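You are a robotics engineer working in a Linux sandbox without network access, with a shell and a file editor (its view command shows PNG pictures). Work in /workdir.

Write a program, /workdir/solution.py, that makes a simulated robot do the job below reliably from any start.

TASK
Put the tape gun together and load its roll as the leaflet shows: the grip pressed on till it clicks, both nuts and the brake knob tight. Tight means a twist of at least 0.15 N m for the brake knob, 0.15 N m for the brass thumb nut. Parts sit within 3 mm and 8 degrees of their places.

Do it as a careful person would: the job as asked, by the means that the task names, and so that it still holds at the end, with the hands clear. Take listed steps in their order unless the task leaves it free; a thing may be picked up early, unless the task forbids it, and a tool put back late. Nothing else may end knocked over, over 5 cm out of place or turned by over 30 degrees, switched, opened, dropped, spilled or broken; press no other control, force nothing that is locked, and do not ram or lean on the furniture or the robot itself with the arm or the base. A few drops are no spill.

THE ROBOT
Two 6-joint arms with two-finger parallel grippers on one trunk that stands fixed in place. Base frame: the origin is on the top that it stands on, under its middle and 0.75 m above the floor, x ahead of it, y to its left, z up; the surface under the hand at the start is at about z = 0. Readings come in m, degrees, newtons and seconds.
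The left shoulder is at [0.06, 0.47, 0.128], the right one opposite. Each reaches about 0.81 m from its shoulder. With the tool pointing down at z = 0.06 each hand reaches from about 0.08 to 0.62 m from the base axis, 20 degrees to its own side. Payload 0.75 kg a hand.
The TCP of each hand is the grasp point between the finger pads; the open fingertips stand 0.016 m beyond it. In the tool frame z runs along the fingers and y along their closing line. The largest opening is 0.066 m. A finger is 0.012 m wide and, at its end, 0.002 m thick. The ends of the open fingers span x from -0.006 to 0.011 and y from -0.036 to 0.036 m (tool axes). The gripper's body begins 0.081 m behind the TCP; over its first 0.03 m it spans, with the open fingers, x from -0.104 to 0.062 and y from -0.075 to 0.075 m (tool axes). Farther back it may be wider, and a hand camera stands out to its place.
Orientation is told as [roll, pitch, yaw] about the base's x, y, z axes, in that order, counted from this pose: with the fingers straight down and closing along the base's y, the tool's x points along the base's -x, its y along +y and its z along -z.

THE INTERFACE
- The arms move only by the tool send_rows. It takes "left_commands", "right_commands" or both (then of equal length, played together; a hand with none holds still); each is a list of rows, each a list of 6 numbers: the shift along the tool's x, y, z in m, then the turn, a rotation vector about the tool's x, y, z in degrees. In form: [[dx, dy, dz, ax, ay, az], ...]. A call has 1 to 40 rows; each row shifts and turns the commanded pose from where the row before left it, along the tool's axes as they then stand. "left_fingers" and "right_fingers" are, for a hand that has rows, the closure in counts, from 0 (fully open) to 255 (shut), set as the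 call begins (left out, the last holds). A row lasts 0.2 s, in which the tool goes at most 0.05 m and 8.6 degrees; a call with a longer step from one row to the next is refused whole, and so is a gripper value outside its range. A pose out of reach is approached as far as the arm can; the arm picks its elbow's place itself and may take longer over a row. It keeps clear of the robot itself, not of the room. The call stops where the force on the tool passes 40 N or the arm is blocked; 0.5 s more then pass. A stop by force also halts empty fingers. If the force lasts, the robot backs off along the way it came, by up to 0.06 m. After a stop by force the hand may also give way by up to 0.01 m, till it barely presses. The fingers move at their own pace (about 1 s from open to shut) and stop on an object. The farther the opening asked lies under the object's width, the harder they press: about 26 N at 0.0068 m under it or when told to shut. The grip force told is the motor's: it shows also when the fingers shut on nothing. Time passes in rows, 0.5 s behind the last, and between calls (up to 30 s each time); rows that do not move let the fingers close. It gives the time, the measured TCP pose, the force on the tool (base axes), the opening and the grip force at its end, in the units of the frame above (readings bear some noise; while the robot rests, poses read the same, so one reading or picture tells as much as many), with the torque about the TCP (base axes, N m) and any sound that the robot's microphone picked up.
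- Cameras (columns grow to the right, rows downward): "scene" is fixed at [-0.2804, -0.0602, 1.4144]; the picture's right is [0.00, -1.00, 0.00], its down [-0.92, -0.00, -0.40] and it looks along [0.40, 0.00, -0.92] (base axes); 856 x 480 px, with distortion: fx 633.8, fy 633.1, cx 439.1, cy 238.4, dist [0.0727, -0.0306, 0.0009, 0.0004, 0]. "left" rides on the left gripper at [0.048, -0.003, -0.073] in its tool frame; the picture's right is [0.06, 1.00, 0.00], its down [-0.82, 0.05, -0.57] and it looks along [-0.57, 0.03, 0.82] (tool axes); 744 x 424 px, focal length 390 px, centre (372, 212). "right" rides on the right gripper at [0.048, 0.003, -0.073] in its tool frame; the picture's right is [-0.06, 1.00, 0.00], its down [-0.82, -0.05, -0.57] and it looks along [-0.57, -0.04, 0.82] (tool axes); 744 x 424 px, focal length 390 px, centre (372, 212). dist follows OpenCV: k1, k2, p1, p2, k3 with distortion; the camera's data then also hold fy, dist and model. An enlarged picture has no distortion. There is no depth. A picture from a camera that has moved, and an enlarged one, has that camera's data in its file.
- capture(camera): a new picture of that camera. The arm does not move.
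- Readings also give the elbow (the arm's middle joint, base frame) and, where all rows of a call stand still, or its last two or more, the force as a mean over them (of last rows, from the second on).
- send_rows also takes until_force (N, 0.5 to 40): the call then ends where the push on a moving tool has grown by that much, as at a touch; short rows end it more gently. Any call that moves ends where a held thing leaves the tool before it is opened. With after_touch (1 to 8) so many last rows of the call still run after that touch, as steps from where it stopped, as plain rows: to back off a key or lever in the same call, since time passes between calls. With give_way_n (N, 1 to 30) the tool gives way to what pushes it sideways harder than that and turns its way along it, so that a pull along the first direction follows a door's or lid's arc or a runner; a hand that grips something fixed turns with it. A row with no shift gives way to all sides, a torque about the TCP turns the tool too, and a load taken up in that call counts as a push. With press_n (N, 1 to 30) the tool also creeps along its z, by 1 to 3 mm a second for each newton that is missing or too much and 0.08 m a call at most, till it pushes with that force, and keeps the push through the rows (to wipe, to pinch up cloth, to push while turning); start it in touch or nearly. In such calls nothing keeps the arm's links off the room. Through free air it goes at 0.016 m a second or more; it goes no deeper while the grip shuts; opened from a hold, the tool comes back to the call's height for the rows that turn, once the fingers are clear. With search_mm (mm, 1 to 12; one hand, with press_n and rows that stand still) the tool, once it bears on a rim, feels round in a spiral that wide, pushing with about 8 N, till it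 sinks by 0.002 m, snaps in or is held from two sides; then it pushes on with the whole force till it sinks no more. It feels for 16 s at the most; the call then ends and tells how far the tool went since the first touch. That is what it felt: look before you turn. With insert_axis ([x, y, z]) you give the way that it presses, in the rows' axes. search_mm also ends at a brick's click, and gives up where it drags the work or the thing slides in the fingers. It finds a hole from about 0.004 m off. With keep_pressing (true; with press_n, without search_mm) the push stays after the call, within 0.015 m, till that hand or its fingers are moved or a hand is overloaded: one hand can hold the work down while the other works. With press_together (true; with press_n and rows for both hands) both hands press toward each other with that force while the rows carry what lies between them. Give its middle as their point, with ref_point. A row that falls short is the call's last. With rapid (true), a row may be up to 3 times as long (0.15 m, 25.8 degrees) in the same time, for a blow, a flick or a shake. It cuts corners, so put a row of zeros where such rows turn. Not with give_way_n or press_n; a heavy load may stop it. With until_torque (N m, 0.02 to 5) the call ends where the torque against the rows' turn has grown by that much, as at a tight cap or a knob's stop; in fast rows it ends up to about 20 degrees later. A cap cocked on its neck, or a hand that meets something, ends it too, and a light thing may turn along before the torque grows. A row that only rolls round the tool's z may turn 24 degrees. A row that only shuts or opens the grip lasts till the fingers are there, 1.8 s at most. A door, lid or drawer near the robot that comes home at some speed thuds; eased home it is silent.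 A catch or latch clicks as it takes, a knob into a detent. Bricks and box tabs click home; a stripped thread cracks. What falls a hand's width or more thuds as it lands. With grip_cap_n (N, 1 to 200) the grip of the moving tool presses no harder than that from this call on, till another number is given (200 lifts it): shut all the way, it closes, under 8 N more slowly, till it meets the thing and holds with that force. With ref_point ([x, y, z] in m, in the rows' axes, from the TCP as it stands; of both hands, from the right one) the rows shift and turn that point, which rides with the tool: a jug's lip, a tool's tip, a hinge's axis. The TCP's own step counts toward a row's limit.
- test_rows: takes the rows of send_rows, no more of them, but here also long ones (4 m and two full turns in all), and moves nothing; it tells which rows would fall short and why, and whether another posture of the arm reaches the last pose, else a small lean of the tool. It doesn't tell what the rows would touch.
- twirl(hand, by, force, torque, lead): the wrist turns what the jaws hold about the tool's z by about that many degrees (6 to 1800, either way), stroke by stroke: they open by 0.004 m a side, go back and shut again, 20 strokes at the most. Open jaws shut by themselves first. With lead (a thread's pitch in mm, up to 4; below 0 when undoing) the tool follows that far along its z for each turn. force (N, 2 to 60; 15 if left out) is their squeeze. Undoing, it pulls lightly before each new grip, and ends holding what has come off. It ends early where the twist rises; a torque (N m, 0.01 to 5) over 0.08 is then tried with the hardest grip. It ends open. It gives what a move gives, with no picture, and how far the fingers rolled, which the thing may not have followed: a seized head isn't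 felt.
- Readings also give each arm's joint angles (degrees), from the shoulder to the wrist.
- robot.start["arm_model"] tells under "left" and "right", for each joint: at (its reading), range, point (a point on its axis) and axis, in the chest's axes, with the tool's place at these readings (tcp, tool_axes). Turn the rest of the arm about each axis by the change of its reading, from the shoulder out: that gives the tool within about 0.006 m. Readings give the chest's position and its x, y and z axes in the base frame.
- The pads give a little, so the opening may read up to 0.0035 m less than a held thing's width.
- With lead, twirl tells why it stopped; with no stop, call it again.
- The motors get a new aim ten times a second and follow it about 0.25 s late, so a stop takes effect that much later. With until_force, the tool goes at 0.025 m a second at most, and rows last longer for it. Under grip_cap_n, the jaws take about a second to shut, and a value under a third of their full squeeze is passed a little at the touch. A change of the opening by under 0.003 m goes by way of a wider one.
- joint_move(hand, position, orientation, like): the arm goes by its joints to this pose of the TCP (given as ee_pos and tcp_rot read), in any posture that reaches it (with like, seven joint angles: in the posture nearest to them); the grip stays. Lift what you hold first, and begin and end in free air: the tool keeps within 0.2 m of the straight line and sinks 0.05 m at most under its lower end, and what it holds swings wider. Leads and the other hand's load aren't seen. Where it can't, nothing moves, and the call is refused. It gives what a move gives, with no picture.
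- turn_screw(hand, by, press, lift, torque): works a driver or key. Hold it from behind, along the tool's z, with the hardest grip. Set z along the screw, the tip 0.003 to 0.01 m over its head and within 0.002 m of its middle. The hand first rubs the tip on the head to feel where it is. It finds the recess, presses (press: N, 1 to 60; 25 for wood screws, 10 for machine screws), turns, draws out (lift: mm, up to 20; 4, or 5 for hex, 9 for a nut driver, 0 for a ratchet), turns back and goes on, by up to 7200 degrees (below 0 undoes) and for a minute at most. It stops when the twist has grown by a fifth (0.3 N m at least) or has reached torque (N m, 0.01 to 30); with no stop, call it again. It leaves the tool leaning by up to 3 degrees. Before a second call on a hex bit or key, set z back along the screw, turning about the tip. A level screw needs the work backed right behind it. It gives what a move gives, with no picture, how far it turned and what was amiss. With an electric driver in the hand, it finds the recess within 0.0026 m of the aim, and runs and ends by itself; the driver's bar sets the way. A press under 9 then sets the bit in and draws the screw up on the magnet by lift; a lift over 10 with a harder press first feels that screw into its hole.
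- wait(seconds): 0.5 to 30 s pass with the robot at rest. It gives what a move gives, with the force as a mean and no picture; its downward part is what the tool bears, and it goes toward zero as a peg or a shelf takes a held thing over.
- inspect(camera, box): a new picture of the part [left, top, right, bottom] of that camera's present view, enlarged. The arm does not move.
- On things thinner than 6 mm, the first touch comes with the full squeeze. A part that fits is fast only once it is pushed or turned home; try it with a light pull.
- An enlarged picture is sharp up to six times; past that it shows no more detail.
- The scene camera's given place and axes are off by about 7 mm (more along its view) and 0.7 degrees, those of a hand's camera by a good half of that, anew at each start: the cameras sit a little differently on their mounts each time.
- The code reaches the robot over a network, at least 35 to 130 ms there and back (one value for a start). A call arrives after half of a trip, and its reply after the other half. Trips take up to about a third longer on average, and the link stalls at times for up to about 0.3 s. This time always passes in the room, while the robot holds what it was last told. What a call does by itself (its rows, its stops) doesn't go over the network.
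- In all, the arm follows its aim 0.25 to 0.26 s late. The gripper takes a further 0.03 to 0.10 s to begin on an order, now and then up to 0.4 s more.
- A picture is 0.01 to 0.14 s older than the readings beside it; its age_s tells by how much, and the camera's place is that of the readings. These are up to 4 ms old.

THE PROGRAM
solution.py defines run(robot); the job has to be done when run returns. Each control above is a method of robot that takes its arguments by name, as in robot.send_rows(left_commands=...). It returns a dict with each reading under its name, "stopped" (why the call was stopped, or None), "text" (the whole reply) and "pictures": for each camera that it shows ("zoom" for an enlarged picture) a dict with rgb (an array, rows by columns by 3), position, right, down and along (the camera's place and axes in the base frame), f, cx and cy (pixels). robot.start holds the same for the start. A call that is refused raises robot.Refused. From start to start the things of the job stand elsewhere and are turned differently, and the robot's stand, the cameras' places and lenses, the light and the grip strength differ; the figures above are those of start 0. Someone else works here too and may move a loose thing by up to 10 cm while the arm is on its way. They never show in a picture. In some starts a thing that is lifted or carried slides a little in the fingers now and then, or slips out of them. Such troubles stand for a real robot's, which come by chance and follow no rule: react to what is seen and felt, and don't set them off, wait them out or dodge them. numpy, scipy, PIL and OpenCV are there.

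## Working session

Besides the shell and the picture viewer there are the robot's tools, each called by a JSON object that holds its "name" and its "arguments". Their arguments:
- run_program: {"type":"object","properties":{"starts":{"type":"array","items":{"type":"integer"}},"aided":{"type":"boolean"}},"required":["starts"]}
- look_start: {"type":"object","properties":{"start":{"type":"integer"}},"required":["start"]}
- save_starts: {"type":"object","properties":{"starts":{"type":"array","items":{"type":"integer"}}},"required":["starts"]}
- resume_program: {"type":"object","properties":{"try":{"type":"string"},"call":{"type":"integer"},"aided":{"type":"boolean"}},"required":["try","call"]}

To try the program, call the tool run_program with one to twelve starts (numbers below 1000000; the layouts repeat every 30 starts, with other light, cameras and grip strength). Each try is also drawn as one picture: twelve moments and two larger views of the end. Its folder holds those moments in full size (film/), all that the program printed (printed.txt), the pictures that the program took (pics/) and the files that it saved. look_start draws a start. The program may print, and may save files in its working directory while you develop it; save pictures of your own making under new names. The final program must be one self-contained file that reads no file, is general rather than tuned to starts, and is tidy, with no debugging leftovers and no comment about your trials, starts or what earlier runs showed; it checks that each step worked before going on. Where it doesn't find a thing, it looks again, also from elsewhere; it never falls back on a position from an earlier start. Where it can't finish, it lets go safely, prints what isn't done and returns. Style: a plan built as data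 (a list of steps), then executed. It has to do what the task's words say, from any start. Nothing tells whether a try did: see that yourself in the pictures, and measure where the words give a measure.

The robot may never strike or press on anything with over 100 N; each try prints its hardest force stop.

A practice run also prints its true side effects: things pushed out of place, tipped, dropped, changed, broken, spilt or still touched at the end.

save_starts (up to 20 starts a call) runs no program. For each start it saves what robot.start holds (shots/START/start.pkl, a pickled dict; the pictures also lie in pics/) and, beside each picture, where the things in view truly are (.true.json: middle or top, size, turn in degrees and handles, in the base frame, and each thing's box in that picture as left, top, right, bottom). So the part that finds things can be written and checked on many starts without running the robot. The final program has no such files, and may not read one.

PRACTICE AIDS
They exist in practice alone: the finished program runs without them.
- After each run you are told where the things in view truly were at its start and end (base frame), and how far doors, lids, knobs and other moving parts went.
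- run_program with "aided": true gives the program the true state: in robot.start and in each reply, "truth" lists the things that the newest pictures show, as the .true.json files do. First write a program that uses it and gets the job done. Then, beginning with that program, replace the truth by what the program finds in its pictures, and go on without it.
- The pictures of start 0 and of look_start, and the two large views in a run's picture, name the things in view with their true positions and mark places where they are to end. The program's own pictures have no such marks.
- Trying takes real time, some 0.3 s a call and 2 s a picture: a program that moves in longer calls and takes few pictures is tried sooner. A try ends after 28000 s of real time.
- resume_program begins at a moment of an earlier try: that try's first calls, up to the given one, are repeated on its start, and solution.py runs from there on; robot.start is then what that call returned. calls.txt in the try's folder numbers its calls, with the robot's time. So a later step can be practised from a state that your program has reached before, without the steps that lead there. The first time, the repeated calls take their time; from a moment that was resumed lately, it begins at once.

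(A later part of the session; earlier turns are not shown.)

```bash
cd /workdir && ls dev dev/src dev/x runs | head -150 && wc -l dev/src/*.py
```

```text
dev:
build.py
chk.py
core.py
exbase.py
fitfinger.py
fitfinger2.py
fitframe.py
fitframe2.py
fitkin.py
fitshape.py
geo.py
hooks.py
lg.sh
ov.py
sheet.py
src
src_v1
src_v2
stat.py
sub.py
viz.py
x

dev/src:
a_geometry.py
b_shapes.py
c_world.py
d_arm.py
e_job.py
f_plan.py

dev/x:
pop.py
t1.py

runs:
003_start4
004_start4
005_start4
006_start4
007_start17
007_start24
007_start9
008_start17
009_start4
010_start17
010_start2
011_start4
011_start9
012_start17
012_start4
013_start4
014_start4
015_start0
017_start1
017_start15
017_start24
017_start5
018_start24
019_start24
020_start30
020_start31
020_start32
020_start33
020_start34
020_start35
020_start36
020_start37
020_start38
020_start39
020_start40
020_start41
  148 dev/src/a_geometry.py
  246 dev/src/b_shapes.py
  349 dev/src/c_world.py
  170 dev/src/d_arm.py
  619 dev/src/e_job.py
   57 dev/src/f_plan.py
 1589 total
```

```bash
cd /workdir && cat dev/src/a_geometry.py dev/src/b_shapes.py
```

```text
"""Puts the tape gun together as its leaflet shows.

The hand cameras match the outlines of known shapes. One Kalman filter holds
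the places of all things together with the errors of the arms' joints and of
the cameras' mounts. The job is a list of steps (PLAN), each checked by sight
or by feel before the next begins. Lengths are in metres, in shapes in mm.
"""
import copy
import re
from dataclasses import dataclass
from itertools import chain

import cv2
import numpy as np
from scipy.spatial import ConvexHull
from scipy.spatial.transform import Rotation

MM = 0.001
DEG = np.pi / 180
HANDS = ("right", "left")
SIDE = {"left": 1, "right": -1}
OTHER = {"left": "right", "right": "left"}


class Trouble(Exception):
    """A step did not work out."""


# ------------------------------------------------------------------ poses

def pose(rotation=np.eye(3), position=(0, 0, 0)):
    matrix = np.eye(4)
    matrix[:3, :3] = rotation
    matrix[:3, 3] = position
    return matrix


def shift(x=0.0, y=0.0, z=0.0):
    return pose(position=(x, y, z))


def about_z(angle):
    c, s = np.cos(angle), np.sin(angle)
    return np.array([[c, -s, 0, 0], [s, c, 0, 0], [0, 0, 1, 0], [0, 0, 0, 1]])


def about_y(angle):
    c, s = np.cos(angle), np.sin(angle)
    return np.array([[c, 0, s, 0], [0, 1, 0, 0], [-s, 0, c, 0], [0, 0, 0, 1]])


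def motion(six):
    """The pose made of a shift and a rotation vector."""
    return pose(cv2.Rodrigues(np.array(six[3:], float))[0], six[:3])


def rotation_vector(matrix):
    return Rotation.from_matrix(matrix[:3, :3]).as_rotvec()


def inverse(matrix):
    back = matrix[:3, :3].T
    return pose(back, -back @ matrix[:3, 3])


def moved(matrix, points):
    return points @ matrix[:3, :3].T + matrix[:3, 3]


def heading(matrix):
    """The turn about the vertical, taken from the y axis: right for things and for tools."""
    return np.arctan2(-matrix[0, 1], matrix[1, 1])


def distance(a, b):
    """How far apart two poses are, seen from above."""
    return np.linalg.norm(a[:2, 3] - b[:2, 3])


def lean(matrix):
    return np.arccos(np.clip(abs(matrix[2, 2]), 0, 1))


def wrapped(angle, period=2 * np.pi):
    return (angle + period / 2) % period - period / 2


def upright(position, yaw):
    return shift(*position) @ about_z(yaw)


def levelled(matrix):
    return upright(matrix[:3, 3], heading(matrix))


def between(a, b, share):
    turned = a[:3, :3] @ cv2.Rodrigues(rotation_vector(inverse(a) @ b) * share)[0]
    return pose(turned, a[:3, 3] + share * (b[:3, 3] - a[:3, 3]))


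def turned_about(point, vector):
    return shift(*point) @ motion([0, 0, 0, *vector]) @ shift(*-np.asarray(point))


def at_height(matrix, z):
    return shift(z=z - matrix[2, 3]) @ matrix


DOWN = pose(np.diag([-1.0, 1.0, -1.0]))


# ------------------------------------------------------------- kinematics

UPPER_ARM = (0.0595, 0.0, 0.3)
FOREARM = 0.3
HAND_LENGTH = 0.2
FULL_OPENING = 0.066
TIP_Z = 0.016          # the fingertips beyond the TCP
TIP_X = 0.003          # the middle of their width


def shoulder(hand):
    return np.array([0.06, 0.47 * SIDE[hand], 0.128])


def forward(hand, q):
    return (shift(*shoulder(hand)) @ about_z(q[0]) @ about_y(q[1]) @ shift(*UPPER_ARM) @ about_y(q[2])
            @ shift(z=FOREARM) @ about_z(q[3]) @ about_y(q[4]) @ about_z(q[5]) @ shift(z=HAND_LENGTH))


def joints_for(hand, tool):
    """The joints with the elbow up; beyond reach, those of the stretched arm."""
    wrist = (tool @ shift(z=-HAND_LENGTH))[:3, 3] - shoulder(hand)
    upper, kink = np.linalg.norm(UPPER_ARM), np.arctan2(UPPER_ARM[0], UPPER_ARM[2])
    bend = np.arccos(np.clip((wrist @ wrist - upper ** 2 - FOREARM ** 2) / (2 * upper * FOREARM), -1, 1))
    waist = np.arctan2(wrist[1], wrist[0])
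    lift = (np.arctan2(np.hypot(*wrist[:2]), wrist[2]) - kink
            - np.arctan2(FOREARM * np.sin(bend), upper + FOREARM * np.cos(bend)))
    rest = (about_z(waist) @ about_y(lift + bend + kink)).T @ tool
    return np.array([waist, lift, bend + kink, np.arctan2(rest[1, 2], rest[0, 2]),
                     np.arccos(np.clip(rest[2, 2], -1, 1)), np.arctan2(rest[2, 1], -rest[2, 0])])


def within_reach(hand, tool, elbow=36):
    q = joints_for(hand, tool) / DEG
    return q[2] > elbow and 15 < q[4] < 120 and abs(q[5]) < 168 and abs(q[3]) < 80


# ----------------------------------------------------------------- shapes

# How the colour steps at an outline, inside less outside; ANY takes every step.
ANY = (0, 0, 0)
BLUE = (-0.7, -0.1, 0.7)
RED = (0.4, -0.9, 0.15)
GREEN = (-0.4, 0.8, -0.4)
PALE = (0.2, 0.5, 0.85)
DARK = (-0.58, -0.58, -0.58)
BLACK = (-0.7, -0.7, -0.1)
STEEL = (-0.7, 0, 0.7)     # against the bench only
DAYLIGHT = (-0.1, 0.1)


def circle(radius, x=0.0, y=0.0, corners=48):
    angles = np.arange(corners) * 2 * np.pi / corners
    return np.c_[x + radius * np.cos(angles), y + radius * np.sin(angles)]


def hull(*outlines):
    points = np.vstack(outlines)
    return points[ConvexHull(points).vertices]


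def rectangle(x0, y0, x1, y1, rounding=0.0):
    if not rounding:
        return np.array([[x0, y0], [x1, y0], [x1, y1], [x0, y1]], float)
    return hull(*[circle(rounding, x, y, 16)
                  for x, y in rectangle(x0 + rounding, y0 + rounding, x1 - rounding, y1 - rounding)])


def planes_round(points):
    """The faces of the convex body round these points, as rows of normal and offset."""
    return np.unique(ConvexHull(points).equations.round(6), axis=0)


def edge_rows(points, tangents, tint, weight):
    """Edge samples: place, direction (with the inside on its left), colour step and weight."""
    rows = np.empty((len(points), 10))
    rows[:, :3], rows[:, 3:6], rows[:, 6:9], rows[:, 9] = points, tangents, tint, weight
    return rows


class Rim:
    """A level outline that shows from everywhere above, as that of a bore."""
    planes = None

    def __init__(self, outline, z, tint=DARK, step=1.5, weight=1.0):
        self.corners, self.top, self.tint, self.weight = outline * MM, z * MM, tint, weight
        sides = np.roll(self.corners, -1, 0) - self.corners
        lengths = np.linalg.norm(sides, axis=1)
        ends = np.cumsum(lengths)
        count = max(12, round(ends[-1] / (step * MM)))
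        along = (np.arange(count) + 0.5) * ends[-1] / count
        side = np.searchsorted(ends, along)
        self.side_normals = np.c_[sides[:, 1], -sides[:, 0]] / lengths[:, None]
        self.xy = self.corners[side] + sides[side] * (1 - (ends[side] - along) / lengths[side])[:, None]
        self.normals = self.side_normals[side]
        self.step = step * MM

    def level_edge(self, chosen, z, tint, weight, outward=0.0):
        normals = self.normals[chosen]
        points = np.c_[self.xy[chosen] + normals * np.reshape(outward, (-1, 1)), np.broadcast_to(z, len(normals))]
        return edge_rows(points, np.c_[-normals[:, 1], normals[:, 0], np.zeros(len(normals))], tint, weight)

    def edges(self, eye):
        return self.level_edge(slice(None), self.top, self.tint, self.weight)


class Prism(Rim):
    """An upright body whose edges may be rounded (soft). The weights tell how far its near
    top edge (crease), near bottom edge (foot), far top edge and flanks are trusted."""

    def __init__(self, outline, bottom, top, tint=ANY, step=3.0, soft=0.0, crease=0.0, foot=1.0, far=1.0,
                 flank=1.0):
        super().__init__(outline, top, tint, step)
        self.bottom, self.soft = bottom * MM, soft * MM
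        self.crease, self.foot, self.far, self.flank = crease, foot, far, flank
        every = 3 if len(self.corners) >= 48 else 1
        wide, narrow = self.corners[::every], (self.corners - self.soft * self.side_normals)[::every]
        layers = (narrow, self.bottom), (wide, self.bottom + self.soft), (wide, self.top - self.soft), (narrow, self.top)
        self.planes = planes_round(np.vstack([np.c_[ring, np.full(len(ring), z)] for ring, z in layers]))

    def edges(self, eye):
        ahead = ((eye[:2] - self.xy) * self.normals).sum(1) + self.soft
        near = ahead > 0
        rows = [self.level_edge(near, self.top, ANY, self.crease)]
        for chosen, z, weight in (~near, self.top - self.soft, self.far), (near, self.bottom + self.soft, self.foot):
            slope = np.arctan2(-ahead[chosen], eye[2] - z)
            rows.append(self.level_edge(chosen, z + self.soft * np.sin(slope), self.tint, weight,
                                        self.soft * (np.cos(slope) - 1)))
        facing = ((eye[:2] - self.corners) * self.side_normals).sum(1) > 0
        heights = np.arange(self.bottom + self.soft + self.step, self.top - self.soft - self.step / 2, self.step)
        for corner in np.flatnonzero(facing != np.roll(facing, 1)):
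            points = np.c_[np.tile(self.corners[corner], (len(heights), 1)), heights]
            rows.append(edge_rows(points, (0, 0, -1 if facing[corner] else 1), self.tint, self.flank))
        return np.vstack(rows)


class Finger:
    """One finger (side +1 or -1) in the tool's frame, with the block it grows from."""

    def __init__(self, side, opening):
        def place(points):
            return (np.array(points, float) * MM + (0, opening / 2, 0)) * (1, side, 1)

        near, far, outer = (8.4, 0, 16), (-1.65, 0, 16), (8.4, 1.65, 16)
        far_root, outer_root = (-22.9, 5.85, -44), (20.3, 28.2, -44)
        self.planes = planes_round(place([near, far, outer, (-1.65, 1.65, 16), far_root, outer_root,
                                          (20.3, 5.85, -44), (-22.9, 28.2, -44)]))
        self.root = planes_round(place([(x, y, z) for x in (-23, 23) for y in (5, 50) for z in (-68, -40)]))
        rows = []
        for a, b, shares in ((outer_root, outer, np.linspace(0.35, 0.96, 16)), (near, far, np.linspace(0.2, 0.8, 8)),
                             (far, far_root, np.linspace(0.04, 0.9, 16))):
            a, b = place([a, b])
            rows.append(edge_rows(a + np.outer(shares, b - a), side * (b - a) / np.linalg.norm(b - a), BLACK, 1))
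        self.rows = np.vstack(rows)


@dataclass
class Paint:
    """The colour on a ring round a shape's origin: log red and log blue over green, and log brightness."""
    radius: float
    z: float
    hue: tuple
    brightness: float

    def matches(self, colours):
        logs = np.log(colours + 3)
        hue = np.stack([logs[..., 0] - logs[..., 1], logs[..., 2] - logs[..., 1]], -1) - DAYLIGHT
        wanted = np.array(self.hue)
        strength = np.clip(hue @ wanted / (wanted @ wanted + 1e-9), 0.25, 1.5)
        return ((np.linalg.norm(hue - strength[..., None] * wanted, axis=-1) < 0.17 + 0.15 * np.linalg.norm(wanted))
                & (np.abs(logs.mean(-1) - np.log(80) - self.brightness) < 0.75))


class Shape:
    def __init__(self, paint, *pieces):
        self.paint, self.pieces = paint, pieces
        bodies = [piece for piece in pieces if piece.planes is not None]
        self.solids = [piece.planes for piece in bodies]
        self.points = np.vstack([np.c_[piece.xy, np.full(len(piece.xy), z)]
                                 for piece in bodies for z in (piece.bottom, piece.top)])
        self.radius, self.height = np.hypot(*self.points.T[:2]).max(), self.points[:, 2].max()

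    def edges(self, eye):
        rows = np.vstack([piece.edges(eye) for piece in self.pieces])
        return rows[rows[:, 9] > 0]


def blocked(solids, eye, points, wider, higher):
    """Which points lie behind one of the solids, these made wider and higher by so much."""
    hidden = np.zeros(len(points), bool)
    for planes in solids:
        level = np.abs(planes[:, 2]) > 0.99
        offsets = planes[:, 3] - np.where(level, higher, wider)
        at_point, at_eye = points @ planes[:, :3].T + offsets, planes[:, :3] @ eye + offsets
        share = at_point / np.where(at_point == at_eye, 1e-12, at_point - at_eye)
        enter = np.where(at_point > 0, np.where(at_eye < 0, share, 2), 0).max(1)
        leave = np.where((at_point <= 0) & (at_eye > 0), share, 1).min(1)
        hidden |= enter < leave
    return hidden


def arm_of_bar(x, y):
    """Half of the side bar, without the edges that lie inside the other half."""
    piece = Prism(hull(circle(12), circle(12, x, y)), 0, 6, BLUE, step=2.5)
    along = piece.xy @ (x, y) / np.hypot(x, y) > 3.5 * MM
    piece.xy, piece.normals, piece.flank = piece.xy[along], piece.normals[along], 0
    return piece


# The frame has its origin under the axle and its x along the handle.
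CORNER_POST, MIDDLE_POST, INNER_POST, SHORT_POST = (-5, -128), (40, -110), (75, -72), (-5, -98)
PLATE_TOP, SHOULDER_TOP, STUD_TOP, PIN_TOP, AXLE_TOP, HANDLE_TOP, PEG_TOP = 3.8, 57, 74.5, 64.8, 96, 16, 24.5
PLATE = hull(circle(33.8), circle(13.9, *CORNER_POST), circle(20, *MIDDLE_POST), circle(13.9, *INNER_POST),
             [(105.2, -12), (83, 24.7), (105, 20)])
BAR_ENDS = [np.subtract(post, MIDDLE_POST) for post in (CORNER_POST, INNER_POST)]
KNOB_ANGLES = np.arange(72) * 5 * DEG
KNOB_OUTLINE = circle(1, corners=72) * (16.75 - 1.2 * np.cos(6 * KNOB_ANGLES))[:, None]


def post(place, radius, bottom, top):
    return Prism(circle(radius, *place), bottom, top, step=4, foot=0, far=0, flank=0.7)


SHAPES = {
    "frame": Shape(
        Paint(20, PLATE_TOP, (-0.7, 0.55), -0.4),
        Prism(PLATE, 0.8, PLATE_TOP, BLUE, step=4, flank=0),
        Prism(rectangle(83.5, -11.9, 187.7, 21.9, 4), 0, HANDLE_TOP, BLACK, step=4, soft=4, foot=0, flank=0),
        post((0, 0), 3.9, PLATE_TOP, AXLE_TOP - 2), post(SHORT_POST, 4.9, PLATE_TOP, 31),
        *[post(place, 4.95, PLATE_TOP, SHOULDER_TOP) for place in (CORNER_POST, MIDDLE_POST, INNER_POST)],
        *[post(place, 2.9, SHOULDER_TOP - 1, STUD_TOP - 1) for place in (CORNER_POST, INNER_POST)],
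        *[Prism(circle(3, x, 5), HANDLE_TOP, PEG_TOP - 3, step=1.5, foot=0, far=0) for x in (103, 168)]),
    "grip": Shape(
        Paint(8, 16, (1.1, 0.05), -0.4),
        Prism(rectangle(-52.6, -17, 52.6, 17, 4.5), 0, 16, RED, soft=4.5, flank=0.5)),
    "guide roller": Shape(
        Paint(7.3, 52, (0, 0), 0.5),
        Prism(circle(9.1), 0, 52, step=2, soft=0.4, crease=0.3, foot=0.5), Rim(circle(5.5), 51.7)),
    "press roller": Shape(
        Paint(11, 52, (-0.06, 0.12), -0.75),
        Prism(circle(16), 0, 52, DARK, step=2.5, crease=0.3, foot=0.5), Rim(circle(5.5), 52)),
    "wiper": Shape(
        Paint(5, 52, (0.2, -1.05), -0.1),
        Prism(rectangle(-8.3, -24.8, 8.3, 24.8), 0, 52.2, step=2.5, soft=0.3, crease=0.2, foot=0.7),
        Prism(rectangle(-29.7, -21.8, -8, -19.5), 2.5, 49.8, foot=0.5, far=0.5, flank=0.5),
        Rim(circle(5.5, 0, -15), 52), Rim(circle(5.5, 0, 15), 52)),
    "side bar": Shape(
        Paint(7.5, 6, (-0.7, 0.55), -0.35),
        *[arm_of_bar(*end) for end in BAR_ENDS],
        *[Rim(circle(3.5, *end), 6, ANY, weight=0.7) for end in [(0, 0)] + BAR_ENDS]),
    "nut": Shape(
        Paint(8, 12.5, (0.25, -0.95), 0),
        Prism(circle(12), 4.9, 11.8, step=2), Prism(circle(7), 0, 4.9, foot=0, far=0, flank=0),
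        Rim(circle(3.2), 13, step=1)),
    "washer": Shape(
        Paint(12, 4, (-0.8, -0.35), -0.4),
        Prism(circle(20), 0, 4, GREEN, step=2.5, flank=0), Rim(circle(4.3), 4, ANY, weight=0.5)),
    "hub": Shape(
        Paint(7.7, 53, (0.7, -0.65), -0.1),
        Prism(circle(45), 0, 3, RED, step=4, flank=0),
        Prism(circle(11), 3, 53, step=2, crease=0.7, foot=0, flank=0), Rim(circle(4.3), 53)),
    "roll": Shape(
        Paint(48, 48, (0.4, -0.57), -0.35),
        Prism(circle(55), 0, 48, step=5, crease=0.5, foot=0.5), Rim(circle(41), 48, PALE, step=4),
        Rim(circle(38), 48, ANY, step=4, weight=0.5)),
    "disc": Shape(
        Paint(28, 3, (0, 0), 0.5),
        Prism(circle(43), 0, 3, PALE, step=4, flank=0),
        Prism(circle(12), 3, 10, step=2.5, foot=0, far=0.5, flank=0), Rim(circle(4.3), 10)),
    "spring": Shape(
        Paint(5.8, 11.5, (0, 0), 0.45),
        Prism(circle(6.6), 0.2, 11.8, STEEL, step=1, soft=1.1, flank=0.5),
        Rim(circle(4.7), 11.6, ANY, step=1, weight=0.5)),
    "knob": Shape(
        Paint(10, 16, (-0.08, 0.13), -0.7),
        Prism(KNOB_OUTLINE, 4.4, 15.6, BLACK, step=2, foot=0.5, flank=0),
        Prism(circle(8), 0, 4.4, foot=0, far=0, flank=0), Rim(circle(4.3), 16, step=1)),
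}

# The turn, in degrees, after which a shape looks the same; 0 for round ones.
PERIOD = {"frame": 360, "grip": 180, "wiper": 360, "side bar": 360, "knob": 60}
```

```bash
cd /workdir && cat dev/src/c_world.py
```

```text
# ------------------------------------------------------------------ sight

BENCH_END = 0.48       # beyond this stand the leaflet, with its drawings of the parts, and boxes


class View:
    """A picture of a hand's camera with the readings that go with it."""

    def __init__(self, hand, picture, opening):
        self.hand, self.opening = hand, opening
        self.image = picture["rgb"].astype(np.float32)
        self.image *= 80 / max(np.percentile(self.image[::4, ::4].mean(2), 75), 10)
        self.focus, self.centre = picture["f"], np.array([picture["cx"], picture["cy"]])
        u, _, v = np.linalg.svd(np.c_[picture["right"], picture["down"], picture["along"]])
        self.read_camera = pose(u @ v, picture["position"])
        self.fingers = [Finger(side, opening) for side in (-1, 1)]
        self.slopes = {}

    def pixels(self, points):
        return points[..., :2] / np.maximum(points[..., 2:], 1e-3) * self.focus + self.centre

    def holds(self, pixels, border=4):
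        height, width = self.image.shape[:2]
        u, v = pixels[..., 0], pixels[..., 1]
        return (u > border) & (u < width - border) & (v > border) & (v < height - border)

    def project(self, relative, rows):
        """Edge samples in the camera's axes, their pixels and their outward normals in the picture."""
        points = moved(relative, rows[:, :3])
        pixels = self.pixels(points)
        along = self.pixels(points + 0.1 * MM * rows[:, 3:6] @ relative[:3, :3].T) - pixels
        along /= np.linalg.norm(along, axis=1, keepdims=True) + 1e-12
        return points, pixels, np.c_[-along[:, 1], along[:, 0]]

    def colours(self, pixels, image=None):
        return cv2.remap(self.image if image is None else image, (pixels - 0.5).astype(np.float32), None,
                         cv2.INTER_LINEAR, borderMode=cv2.BORDER_REPLICATE)

    def support(self, relative, rows, shifts, blur):
        """How well the edges agree with the picture at each of these shifts in the camera's axes."""
        if blur not in self.slopes:
            soft = cv2.GaussianBlur(self.image, None, blur)
            self.slopes[blur] = [cv2.Sobel(soft, cv2.CV_32F, 1 - k, k) * blur / 3 for k in (0, 1)]
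        points, _, normals = self.project(relative, rows)
        pixels = self.pixels(points.astype(np.float32) + shifts[:, None].astype(np.float32))
        sideways, downward = (self.colours(pixels, slope) for slope in self.slopes[blur])
        inward = -sideways * normals[:, :1] - downward * normals[:, 1:]
        along = np.square(sideways * normals[:, 1:] - downward * normals[:, :1]).sum(2)
        tinted, across = (inward * rows[:, 6:9]).sum(2), np.square(inward).sum(2)
        signed = np.where(rows[:, 6:9].any(1), np.clip(tinted * np.abs(tinted) * 2, -across, across), across)
        evidence = (signed - along) / (across + along + 30) * self.holds(pixels)
        return evidence @ rows[:, 9] / (rows[:, 9].sum() + 5)

    def find_edges(self, pixels, normals, tints, reach):
        """How far along each normal the likeliest edge lies; nan where there is none."""
        if not len(pixels):
            return np.zeros(0)
        steps = np.arange(-reach - 2, reach + 2.01, 0.5)
        profile = 0
        for aside in (-1.2, 0, 1.2):
            grid = pixels[:, None] + aside * normals[:, None, ::-1] * (-1, 1) + steps[:, None] * normals[:, None]
            profile = profile + self.colours(grid) / 3
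        change = (profile[:, :-4] + profile[:, 1:-3] - profile[:, 3:-1] - profile[:, 4:]) / 3
        strength = np.where(tints.any(1)[:, None], np.einsum("nsc,nc->ns", change, tints),
                            np.linalg.norm(change, axis=2))
        before, here, after, steps = strength[:, :-2], strength[:, 1:-1], strength[:, 2:], steps[3:-3]
        peaks = (here >= before) & (here > after) & (here > 3)
        score = np.where(peaks, np.sqrt(np.abs(here)) * np.exp(-0.5 * (steps / (0.8 * reach)) ** 2), 0)
        best = np.arange(len(pixels)), score.argmax(1)
        finer = 0.25 * (before - after)[best] / np.minimum((before - 2 * here + after)[best], -1e-6)
        return np.where(score[best] > 0, steps[best[1]] + finer, np.nan)


@dataclass
class Fit:
    """The filter's state after a picture, and for each thing how many edges are in sight and how many agree."""
    mean: np.ndarray
    spread: np.ndarray
    visible: dict
    agreeing: dict

    def shows(self, name, share):
        return self.agreeing[name] >= max(share * self.visible[name], 15)

    def share(self):
        return sum(self.agreeing.values()) / max(sum(self.visible.values()), 1)

    def merit(self):
        return self.share() * sum(self.agreeing.values())


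def sigmas(across, up, tilt, turn):
    """Standard deviations of a pose, from mm and degrees."""
    return np.array([across * MM, across * MM, up * MM, tilt * DEG, tilt * DEG, turn * DEG])


def resting(name):
    """How little is known of a thing that has just been spotted: the frame lies on the table."""
    return sigmas(30, 0.05, 0.03, 5) if name == "frame" else sigmas(8, 6, 0.5, 8 if name in PERIOD else 0.01)


def kind_of(name):
    return "nut" if name.endswith("nut") else name


class World:
    """Where things are, and how the arms and cameras differ from their readings."""

    def __init__(self):
        self.mean, self.spread = np.zeros(0), np.zeros((0, 0))
        self.slots, self.things, self.read_tool, self.given_mount = {}, {}, {}, {}

    def unknown(self, name, deviations):
        """Starts these entries of the state afresh."""
        if name not in self.slots:
            self.slots[name] = np.arange(len(deviations)) + len(self.mean)
            self.mean = np.pad(self.mean, (0, len(deviations)))
            self.spread = np.pad(self.spread, (0, len(deviations)))
        slot = self.slots[name]
        self.mean[slot] = self.spread[slot, :] = self.spread[:, slot] = 0
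        self.loosen(name, deviations)

    def loosen(self, name, deviations):
        self.spread[self.slots[name], self.slots[name]] += np.square(deviations)

    def add_arm(self, hand, read_tool, view):
        self.read_tool[hand] = read_tool
        self.given_mount[hand] = inverse(read_tool) @ view.read_camera
        self.unknown((hand, "joints"), np.array([1.5, 1.5, 1.5, 3.5, 3, 3, 1.5]) * DEG)
        self.unknown((hand, "mount"), sigmas(4, 6, 0.5, 0.5))
        self.unknown((hand, "shake"), sigmas(0.15, 0.2, 0.04, 0.04))

    def put(self, name, parent, base, deviations):
        """A thing is now at 'base' in its parent: a hand, another thing or, with None, the room."""
        self.things[name] = parent, base
        self.unknown(name, deviations)

    def parent(self, name):
        return self.things[name][0]

    def joint_errors(self, hand, q, mean):
        errors = mean[self.slots[hand, "joints"]]
        return errors[:6] + np.array([0, errors[6] * np.sin(q[1]), 0, 0, 0, 0])

    def tool(self, hand, mean=None):
        mean = self.mean if mean is None else mean
        q = joints_for(hand, self.read_tool[hand])
        true = forward(hand, q + self.joint_errors(hand, q, mean))
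        return true @ inverse(forward(hand, q)) @ self.read_tool[hand] @ motion(mean[self.slots[hand, "shake"]])

    def reading_for(self, hand, tool):
        """What the readings say when the tool truly has this pose."""
        q = joints_for(hand, tool)
        return forward(hand, q - self.joint_errors(hand, q, self.mean))

    def mount(self, hand, mean):
        return self.given_mount[hand] @ motion(mean[self.slots[hand, "mount"]])

    def camera(self, hand, mean=None):
        mean = self.mean if mean is None else mean
        return self.tool(hand, mean) @ self.mount(hand, mean)

    def local(self, name, mean=None):
        return self.things[name][1] @ motion((self.mean if mean is None else mean)[self.slots[name]])

    def place(self, name, mean=None):
        if name is None:
            return np.eye(4)
        if name in HANDS:
            return self.tool(name, mean)
        return self.place(self.parent(name), mean) @ self.local(name, mean)

    def attend(self, view):
        """Takes over the arm's readings from a picture."""
        self.read_tool[view.hand] = view.read_camera @ inverse(self.given_mount[view.hand])
        self.unknown((view.hand, "shake"), sigmas(0.15, 0.2, 0.04, 0.04))
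        self.loosen((view.hand, "joints"), np.full(7, 0.01 * DEG))

    def behind_fingers(self, view, points, mean):
        """Which points, in the camera's axes, the fingers hide."""
        mount = self.mount(view.hand, mean)
        solids = [planes for finger in view.fingers for planes in (finger.planes, finger.root)]
        return blocked(solids, mount[:3, 3], moved(mount, points), 0.8 * MM, 0.8 * MM)

    def visible_edges(self, view, name, mean):
        camera = self.camera(view.hand, mean)
        relative = inverse(camera) @ self.place(name, mean)
        if name in HANDS:
            rows = np.vstack([finger.rows for finger in view.fingers])
            return rows[view.holds(view.project(relative, rows)[1])]
        rows = SHAPES[kind_of(name)].edges(inverse(relative)[:3, 3])
        if self.parent(name):
            rows[(rows[:, 6:9] == STEEL).all(1), 6:9] = ANY
        points = moved(relative, rows[:, :3])
        seen = view.holds(view.pixels(points)) & ~self.behind_fingers(view, points, mean)
        for other in self.things:
            back = inverse(self.place(other, mean)) @ camera
            wider, higher = (-0.5 * MM, -0.3 * MM) if other == name else (1.0 * MM, -0.4 * MM)
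            seen[seen] = ~blocked(SHAPES[kind_of(other)].solids, back[:3, 3], moved(back, points[seen]), wider, higher)
        return rows[seen]

    def sensitivities(self, hand, names, mean):
        """How each thing moves before the camera (shift, turn) with each entry of the state."""
        def relatives(state):
            back = inverse(self.camera(hand, state))
            return [back @ self.place(name, state) for name in names]

        blocks = {(hand, "joints"), (hand, "mount"), (hand, "shake")}
        for name in names:
            while name in self.things:
                blocks.add(name)
                name = self.parent(name)
        undo = [inverse(matrix) for matrix in relatives(mean)]
        result = np.zeros((len(names), 6, len(mean)))
        for entry in np.concatenate([self.slots[block] for block in blocks]):
            state = mean.copy()
            state[entry] += 1e-5
            for k, matrix in enumerate(relatives(state)):
                step = matrix @ undo[k]
                result[k, :, entry] = np.r_[step[:3, 3], step[2, 1], step[0, 2], step[1, 0]] / 1e-5
        return result

    def fit(self, view, names, reach=6, start=None):
        """Moves the state till the outlines of these things (a hand's name: its fingers) lie on the edges."""
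        root = np.linalg.cholesky(self.spread + 1e-14 * np.eye(len(self.mean)))
        mean = self.mean.copy() if start is None else start.copy()
        for reach in [*np.geomspace(reach, 2.5, round(2 * np.log(reach))), 2.5]:
            targets, slopes = [], self.sensitivities(view.hand, names, mean) @ root
            back = inverse(self.camera(view.hand, mean))
            for name in names:
                rows = self.visible_edges(view, name, mean)
                _, pixels, normals = view.project(back @ self.place(name, mean), rows)
                found = view.find_edges(pixels, normals, rows[:, 6:9], reach)
                targets.append((rows, normals, (pixels * normals).sum(1) + found))
            for _ in range(3):
                white = np.linalg.solve(root, mean - self.mean)
                matrix, pull, misses = np.eye(len(mean)), white.copy(), []
                back = inverse(self.camera(view.hand, mean))
                for name, slope, (rows, normals, goal) in zip(names, slopes, targets):
                    points = moved(back @ self.place(name, mean), rows[:, :3])
                    misses.append(np.nan_to_num((view.pixels(points) * normals).sum(1) - goal, nan=1e3))
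                    push = np.c_[normals, -(normals * points[:, :2]).sum(1) / points[:, 2]] * view.focus / points[:, 2:]
                    push = np.c_[push, np.cross(points, push)]
                    weight = rows[:, 9] * np.isfinite(goal) / (1 + (misses[-1] / max(0.7, reach / 4)) ** 2)
                    matrix += slope.T @ (push.T @ (push * weight[:, None])) @ slope
                    pull += slope.T @ (push.T @ (weight * misses[-1]))
                mean = mean - root @ np.linalg.solve(matrix, pull)
        visible = {name: rows[:, 9].sum() for name, (rows, _, _) in zip(names, targets)}
        agreeing = {name: rows[np.abs(miss) < 1.2, 9].sum() for name, miss, (rows, _, _) in zip(names, misses, targets)}
        return Fit(mean, root @ np.linalg.solve(matrix, root.T), visible, agreeing)

    def accept(self, view, fit, share):
        """Takes in those things of a fit that show, and returns their names."""
        while True:
            shown = [name for name in fit.visible if fit.shows(name, share)]
            if len(shown) == len(fit.visible):
                self.mean, self.spread = fit.mean, fit.spread
            if len(shown) in (0, len(fit.visible)):
                return shown
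            fit = self.fit(view, shown, 3, fit.mean)

    def track(self, view, names, reach=6, share=0.5):
        """Looks for these things where they are expected."""
        return self.accept(view, self.fit(view, names, reach), share)

    def follow(self, view, names, slide):
        """Tracks these things; if they agree badly, the first may have slid by about these deviations."""
        fit = self.fit(view, names, 8)
        if fit.share() < 0.8 and sum(fit.visible.values()) >= 15:
            self.loosen(names[0], slide)
            steps = np.eye(len(self.mean))[self.slots[names[0]]] * slide[:, None]
            starts = [self.mean] + [self.mean + sign * step for step in steps if step.any() for sign in (1, -1)]
            other = max((self.fit(view, names, 10, start) for start in starts), key=Fit.merit)
            fit = other if other.merit() > 1.2 * fit.merit() and other.share() > 0.7 else fit
        return self.accept(view, fit, 0.5) if fit.share() > 0.55 else []

    def find(self, view, names, anchor, span, turn):
        """Seeks the first of these things, by the look of one that is fixed to it, within span and turn."""
        link = inverse(self.place(anchor)) @ self.place(names[0])
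        fits = [self.fit(view, names, 10, self.state_with(names[0], levelled(place @ link)))
                for place in self.candidates(view, anchor, levelled(self.place(anchor)), span, turn)]
        fits = [fit for fit in fits if fit.share() > 0.6 and fit.shows(anchor, 0.6)]
        return bool(fits and self.accept(view, max(fits, key=Fit.merit), 0.5))

    def discover(self, view, name, around, span, turn=np.pi):
        """Looks for a loose thing near a place, forgetting where it was."""
        best = None
        for place in self.candidates(view, name, around, span, turn):
            trial = copy.deepcopy(self)
            trial.put(name, None, place, resting(name))
            fit = trial.fit(view, [name], 8)
            trial.mean, trial.spread = fit.mean, fit.spread
            if fit.shows(name, 0.7) and not trial.taken(view, name) and (best is None or fit.share() > best[0] + 0.02):
                best = fit.share(), trial
        if best:
            vars(self).update(vars(best[1]))
        return best is not None

    def taken(self, view, name):
        """Whether a part's top is seen just where that of another is known to be."""
        back = inverse(self.camera(view.hand))
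        tops = {other: (back @ self.place(other) @ shift(z=SHAPES[kind_of(other)].height))[:3, 3] for other in self.things}
        ray = tops.pop(name)
        return any(np.linalg.norm(np.cross(ray, top)) < 8 * MM * np.linalg.norm(ray)
                   for other, top in tops.items() if other != "frame")

    def state_with(self, name, place):
        """The state in which this thing has that place in the room."""
        parent, base = self.things[name]
        change = inverse(self.place(parent) @ base) @ place
        state = self.mean.copy()
        state[self.slots[name]] = np.r_[change[:3, 3], rotation_vector(change)]
        return state

    def candidates(self, view, name, around, span, turn, most=4):
        """The places that best match the picture, within span and turn of an upright place."""
        shape, period = SHAPES[kind_of(name)], PERIOD.get(name, 0) * DEG
        grain = np.clip(shape.radius / 12, 1 * MM, 4 * MM)
        back = inverse(self.camera(view.hand))
        blur = max(0.7, round(0.7 * grain * view.focus / np.linalg.norm((back @ around)[:3, 3]), 1))
        line = np.arange(-span, span + grain / 2, grain)
        spots = around[:3, 3] + np.stack(np.meshgrid(line, line, [0]), -1).reshape(-1, 3)
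        spots = spots[spots[:, 0] < BENCH_END]
        ring = np.c_[circle(shape.paint.radius, corners=6), np.full(6, shape.paint.z)] * MM
        pixels = view.pixels(moved(back, spots[:, None] + ring)).reshape(-1, 6, 2)
        painted = [shape.paint.matches(view.colours(some)) & view.holds(some)
                   for some in np.array_split(pixels, len(pixels) // 20000 + 1) if len(some)]
        spots = spots[np.vstack(painted).sum(1) >= 3] if painted else spots
        reach = min(turn, period / 2)
        turns = np.linspace(-reach, reach, 2 * int(np.ceil(reach * shape.radius / (2.2 * grain))) + 1)
        tiles = np.round((spots[:, :2] - around[:2, 3]) / 0.05) @ (1, 100)
        found = []
        for tile in np.unique(tiles):
            some = spots[tiles == tile]
            for angle in turns + heading(around):
                guess = upright(some.mean(0), angle)
                rows = shape.edges(inverse(back @ guess)[:3, 3])
                rows = rows[::len(rows) // 90 + 1]
                rows = rows[~blocked(shape.solids, inverse(back @ guess)[:3, 3], rows[:, :3], -0.5 * MM, -0.3 * MM)]
                scores = view.support(back @ guess, rows, (some - guess[:3, 3]) @ back[:3, :3].T, blur)
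                found.append((scores.max(), upright(some[scores.argmax()], angle)))
        best = []
        for score, place in sorted(found, key=lambda entry: -entry[0]):
            if score > 0.12 and all(np.linalg.norm((place - other)[:2]) > 0.4 or distance(place, other) > 3 * grain
                                    for other in best) and len(best) < most:
                best.append(place)
        return best
```

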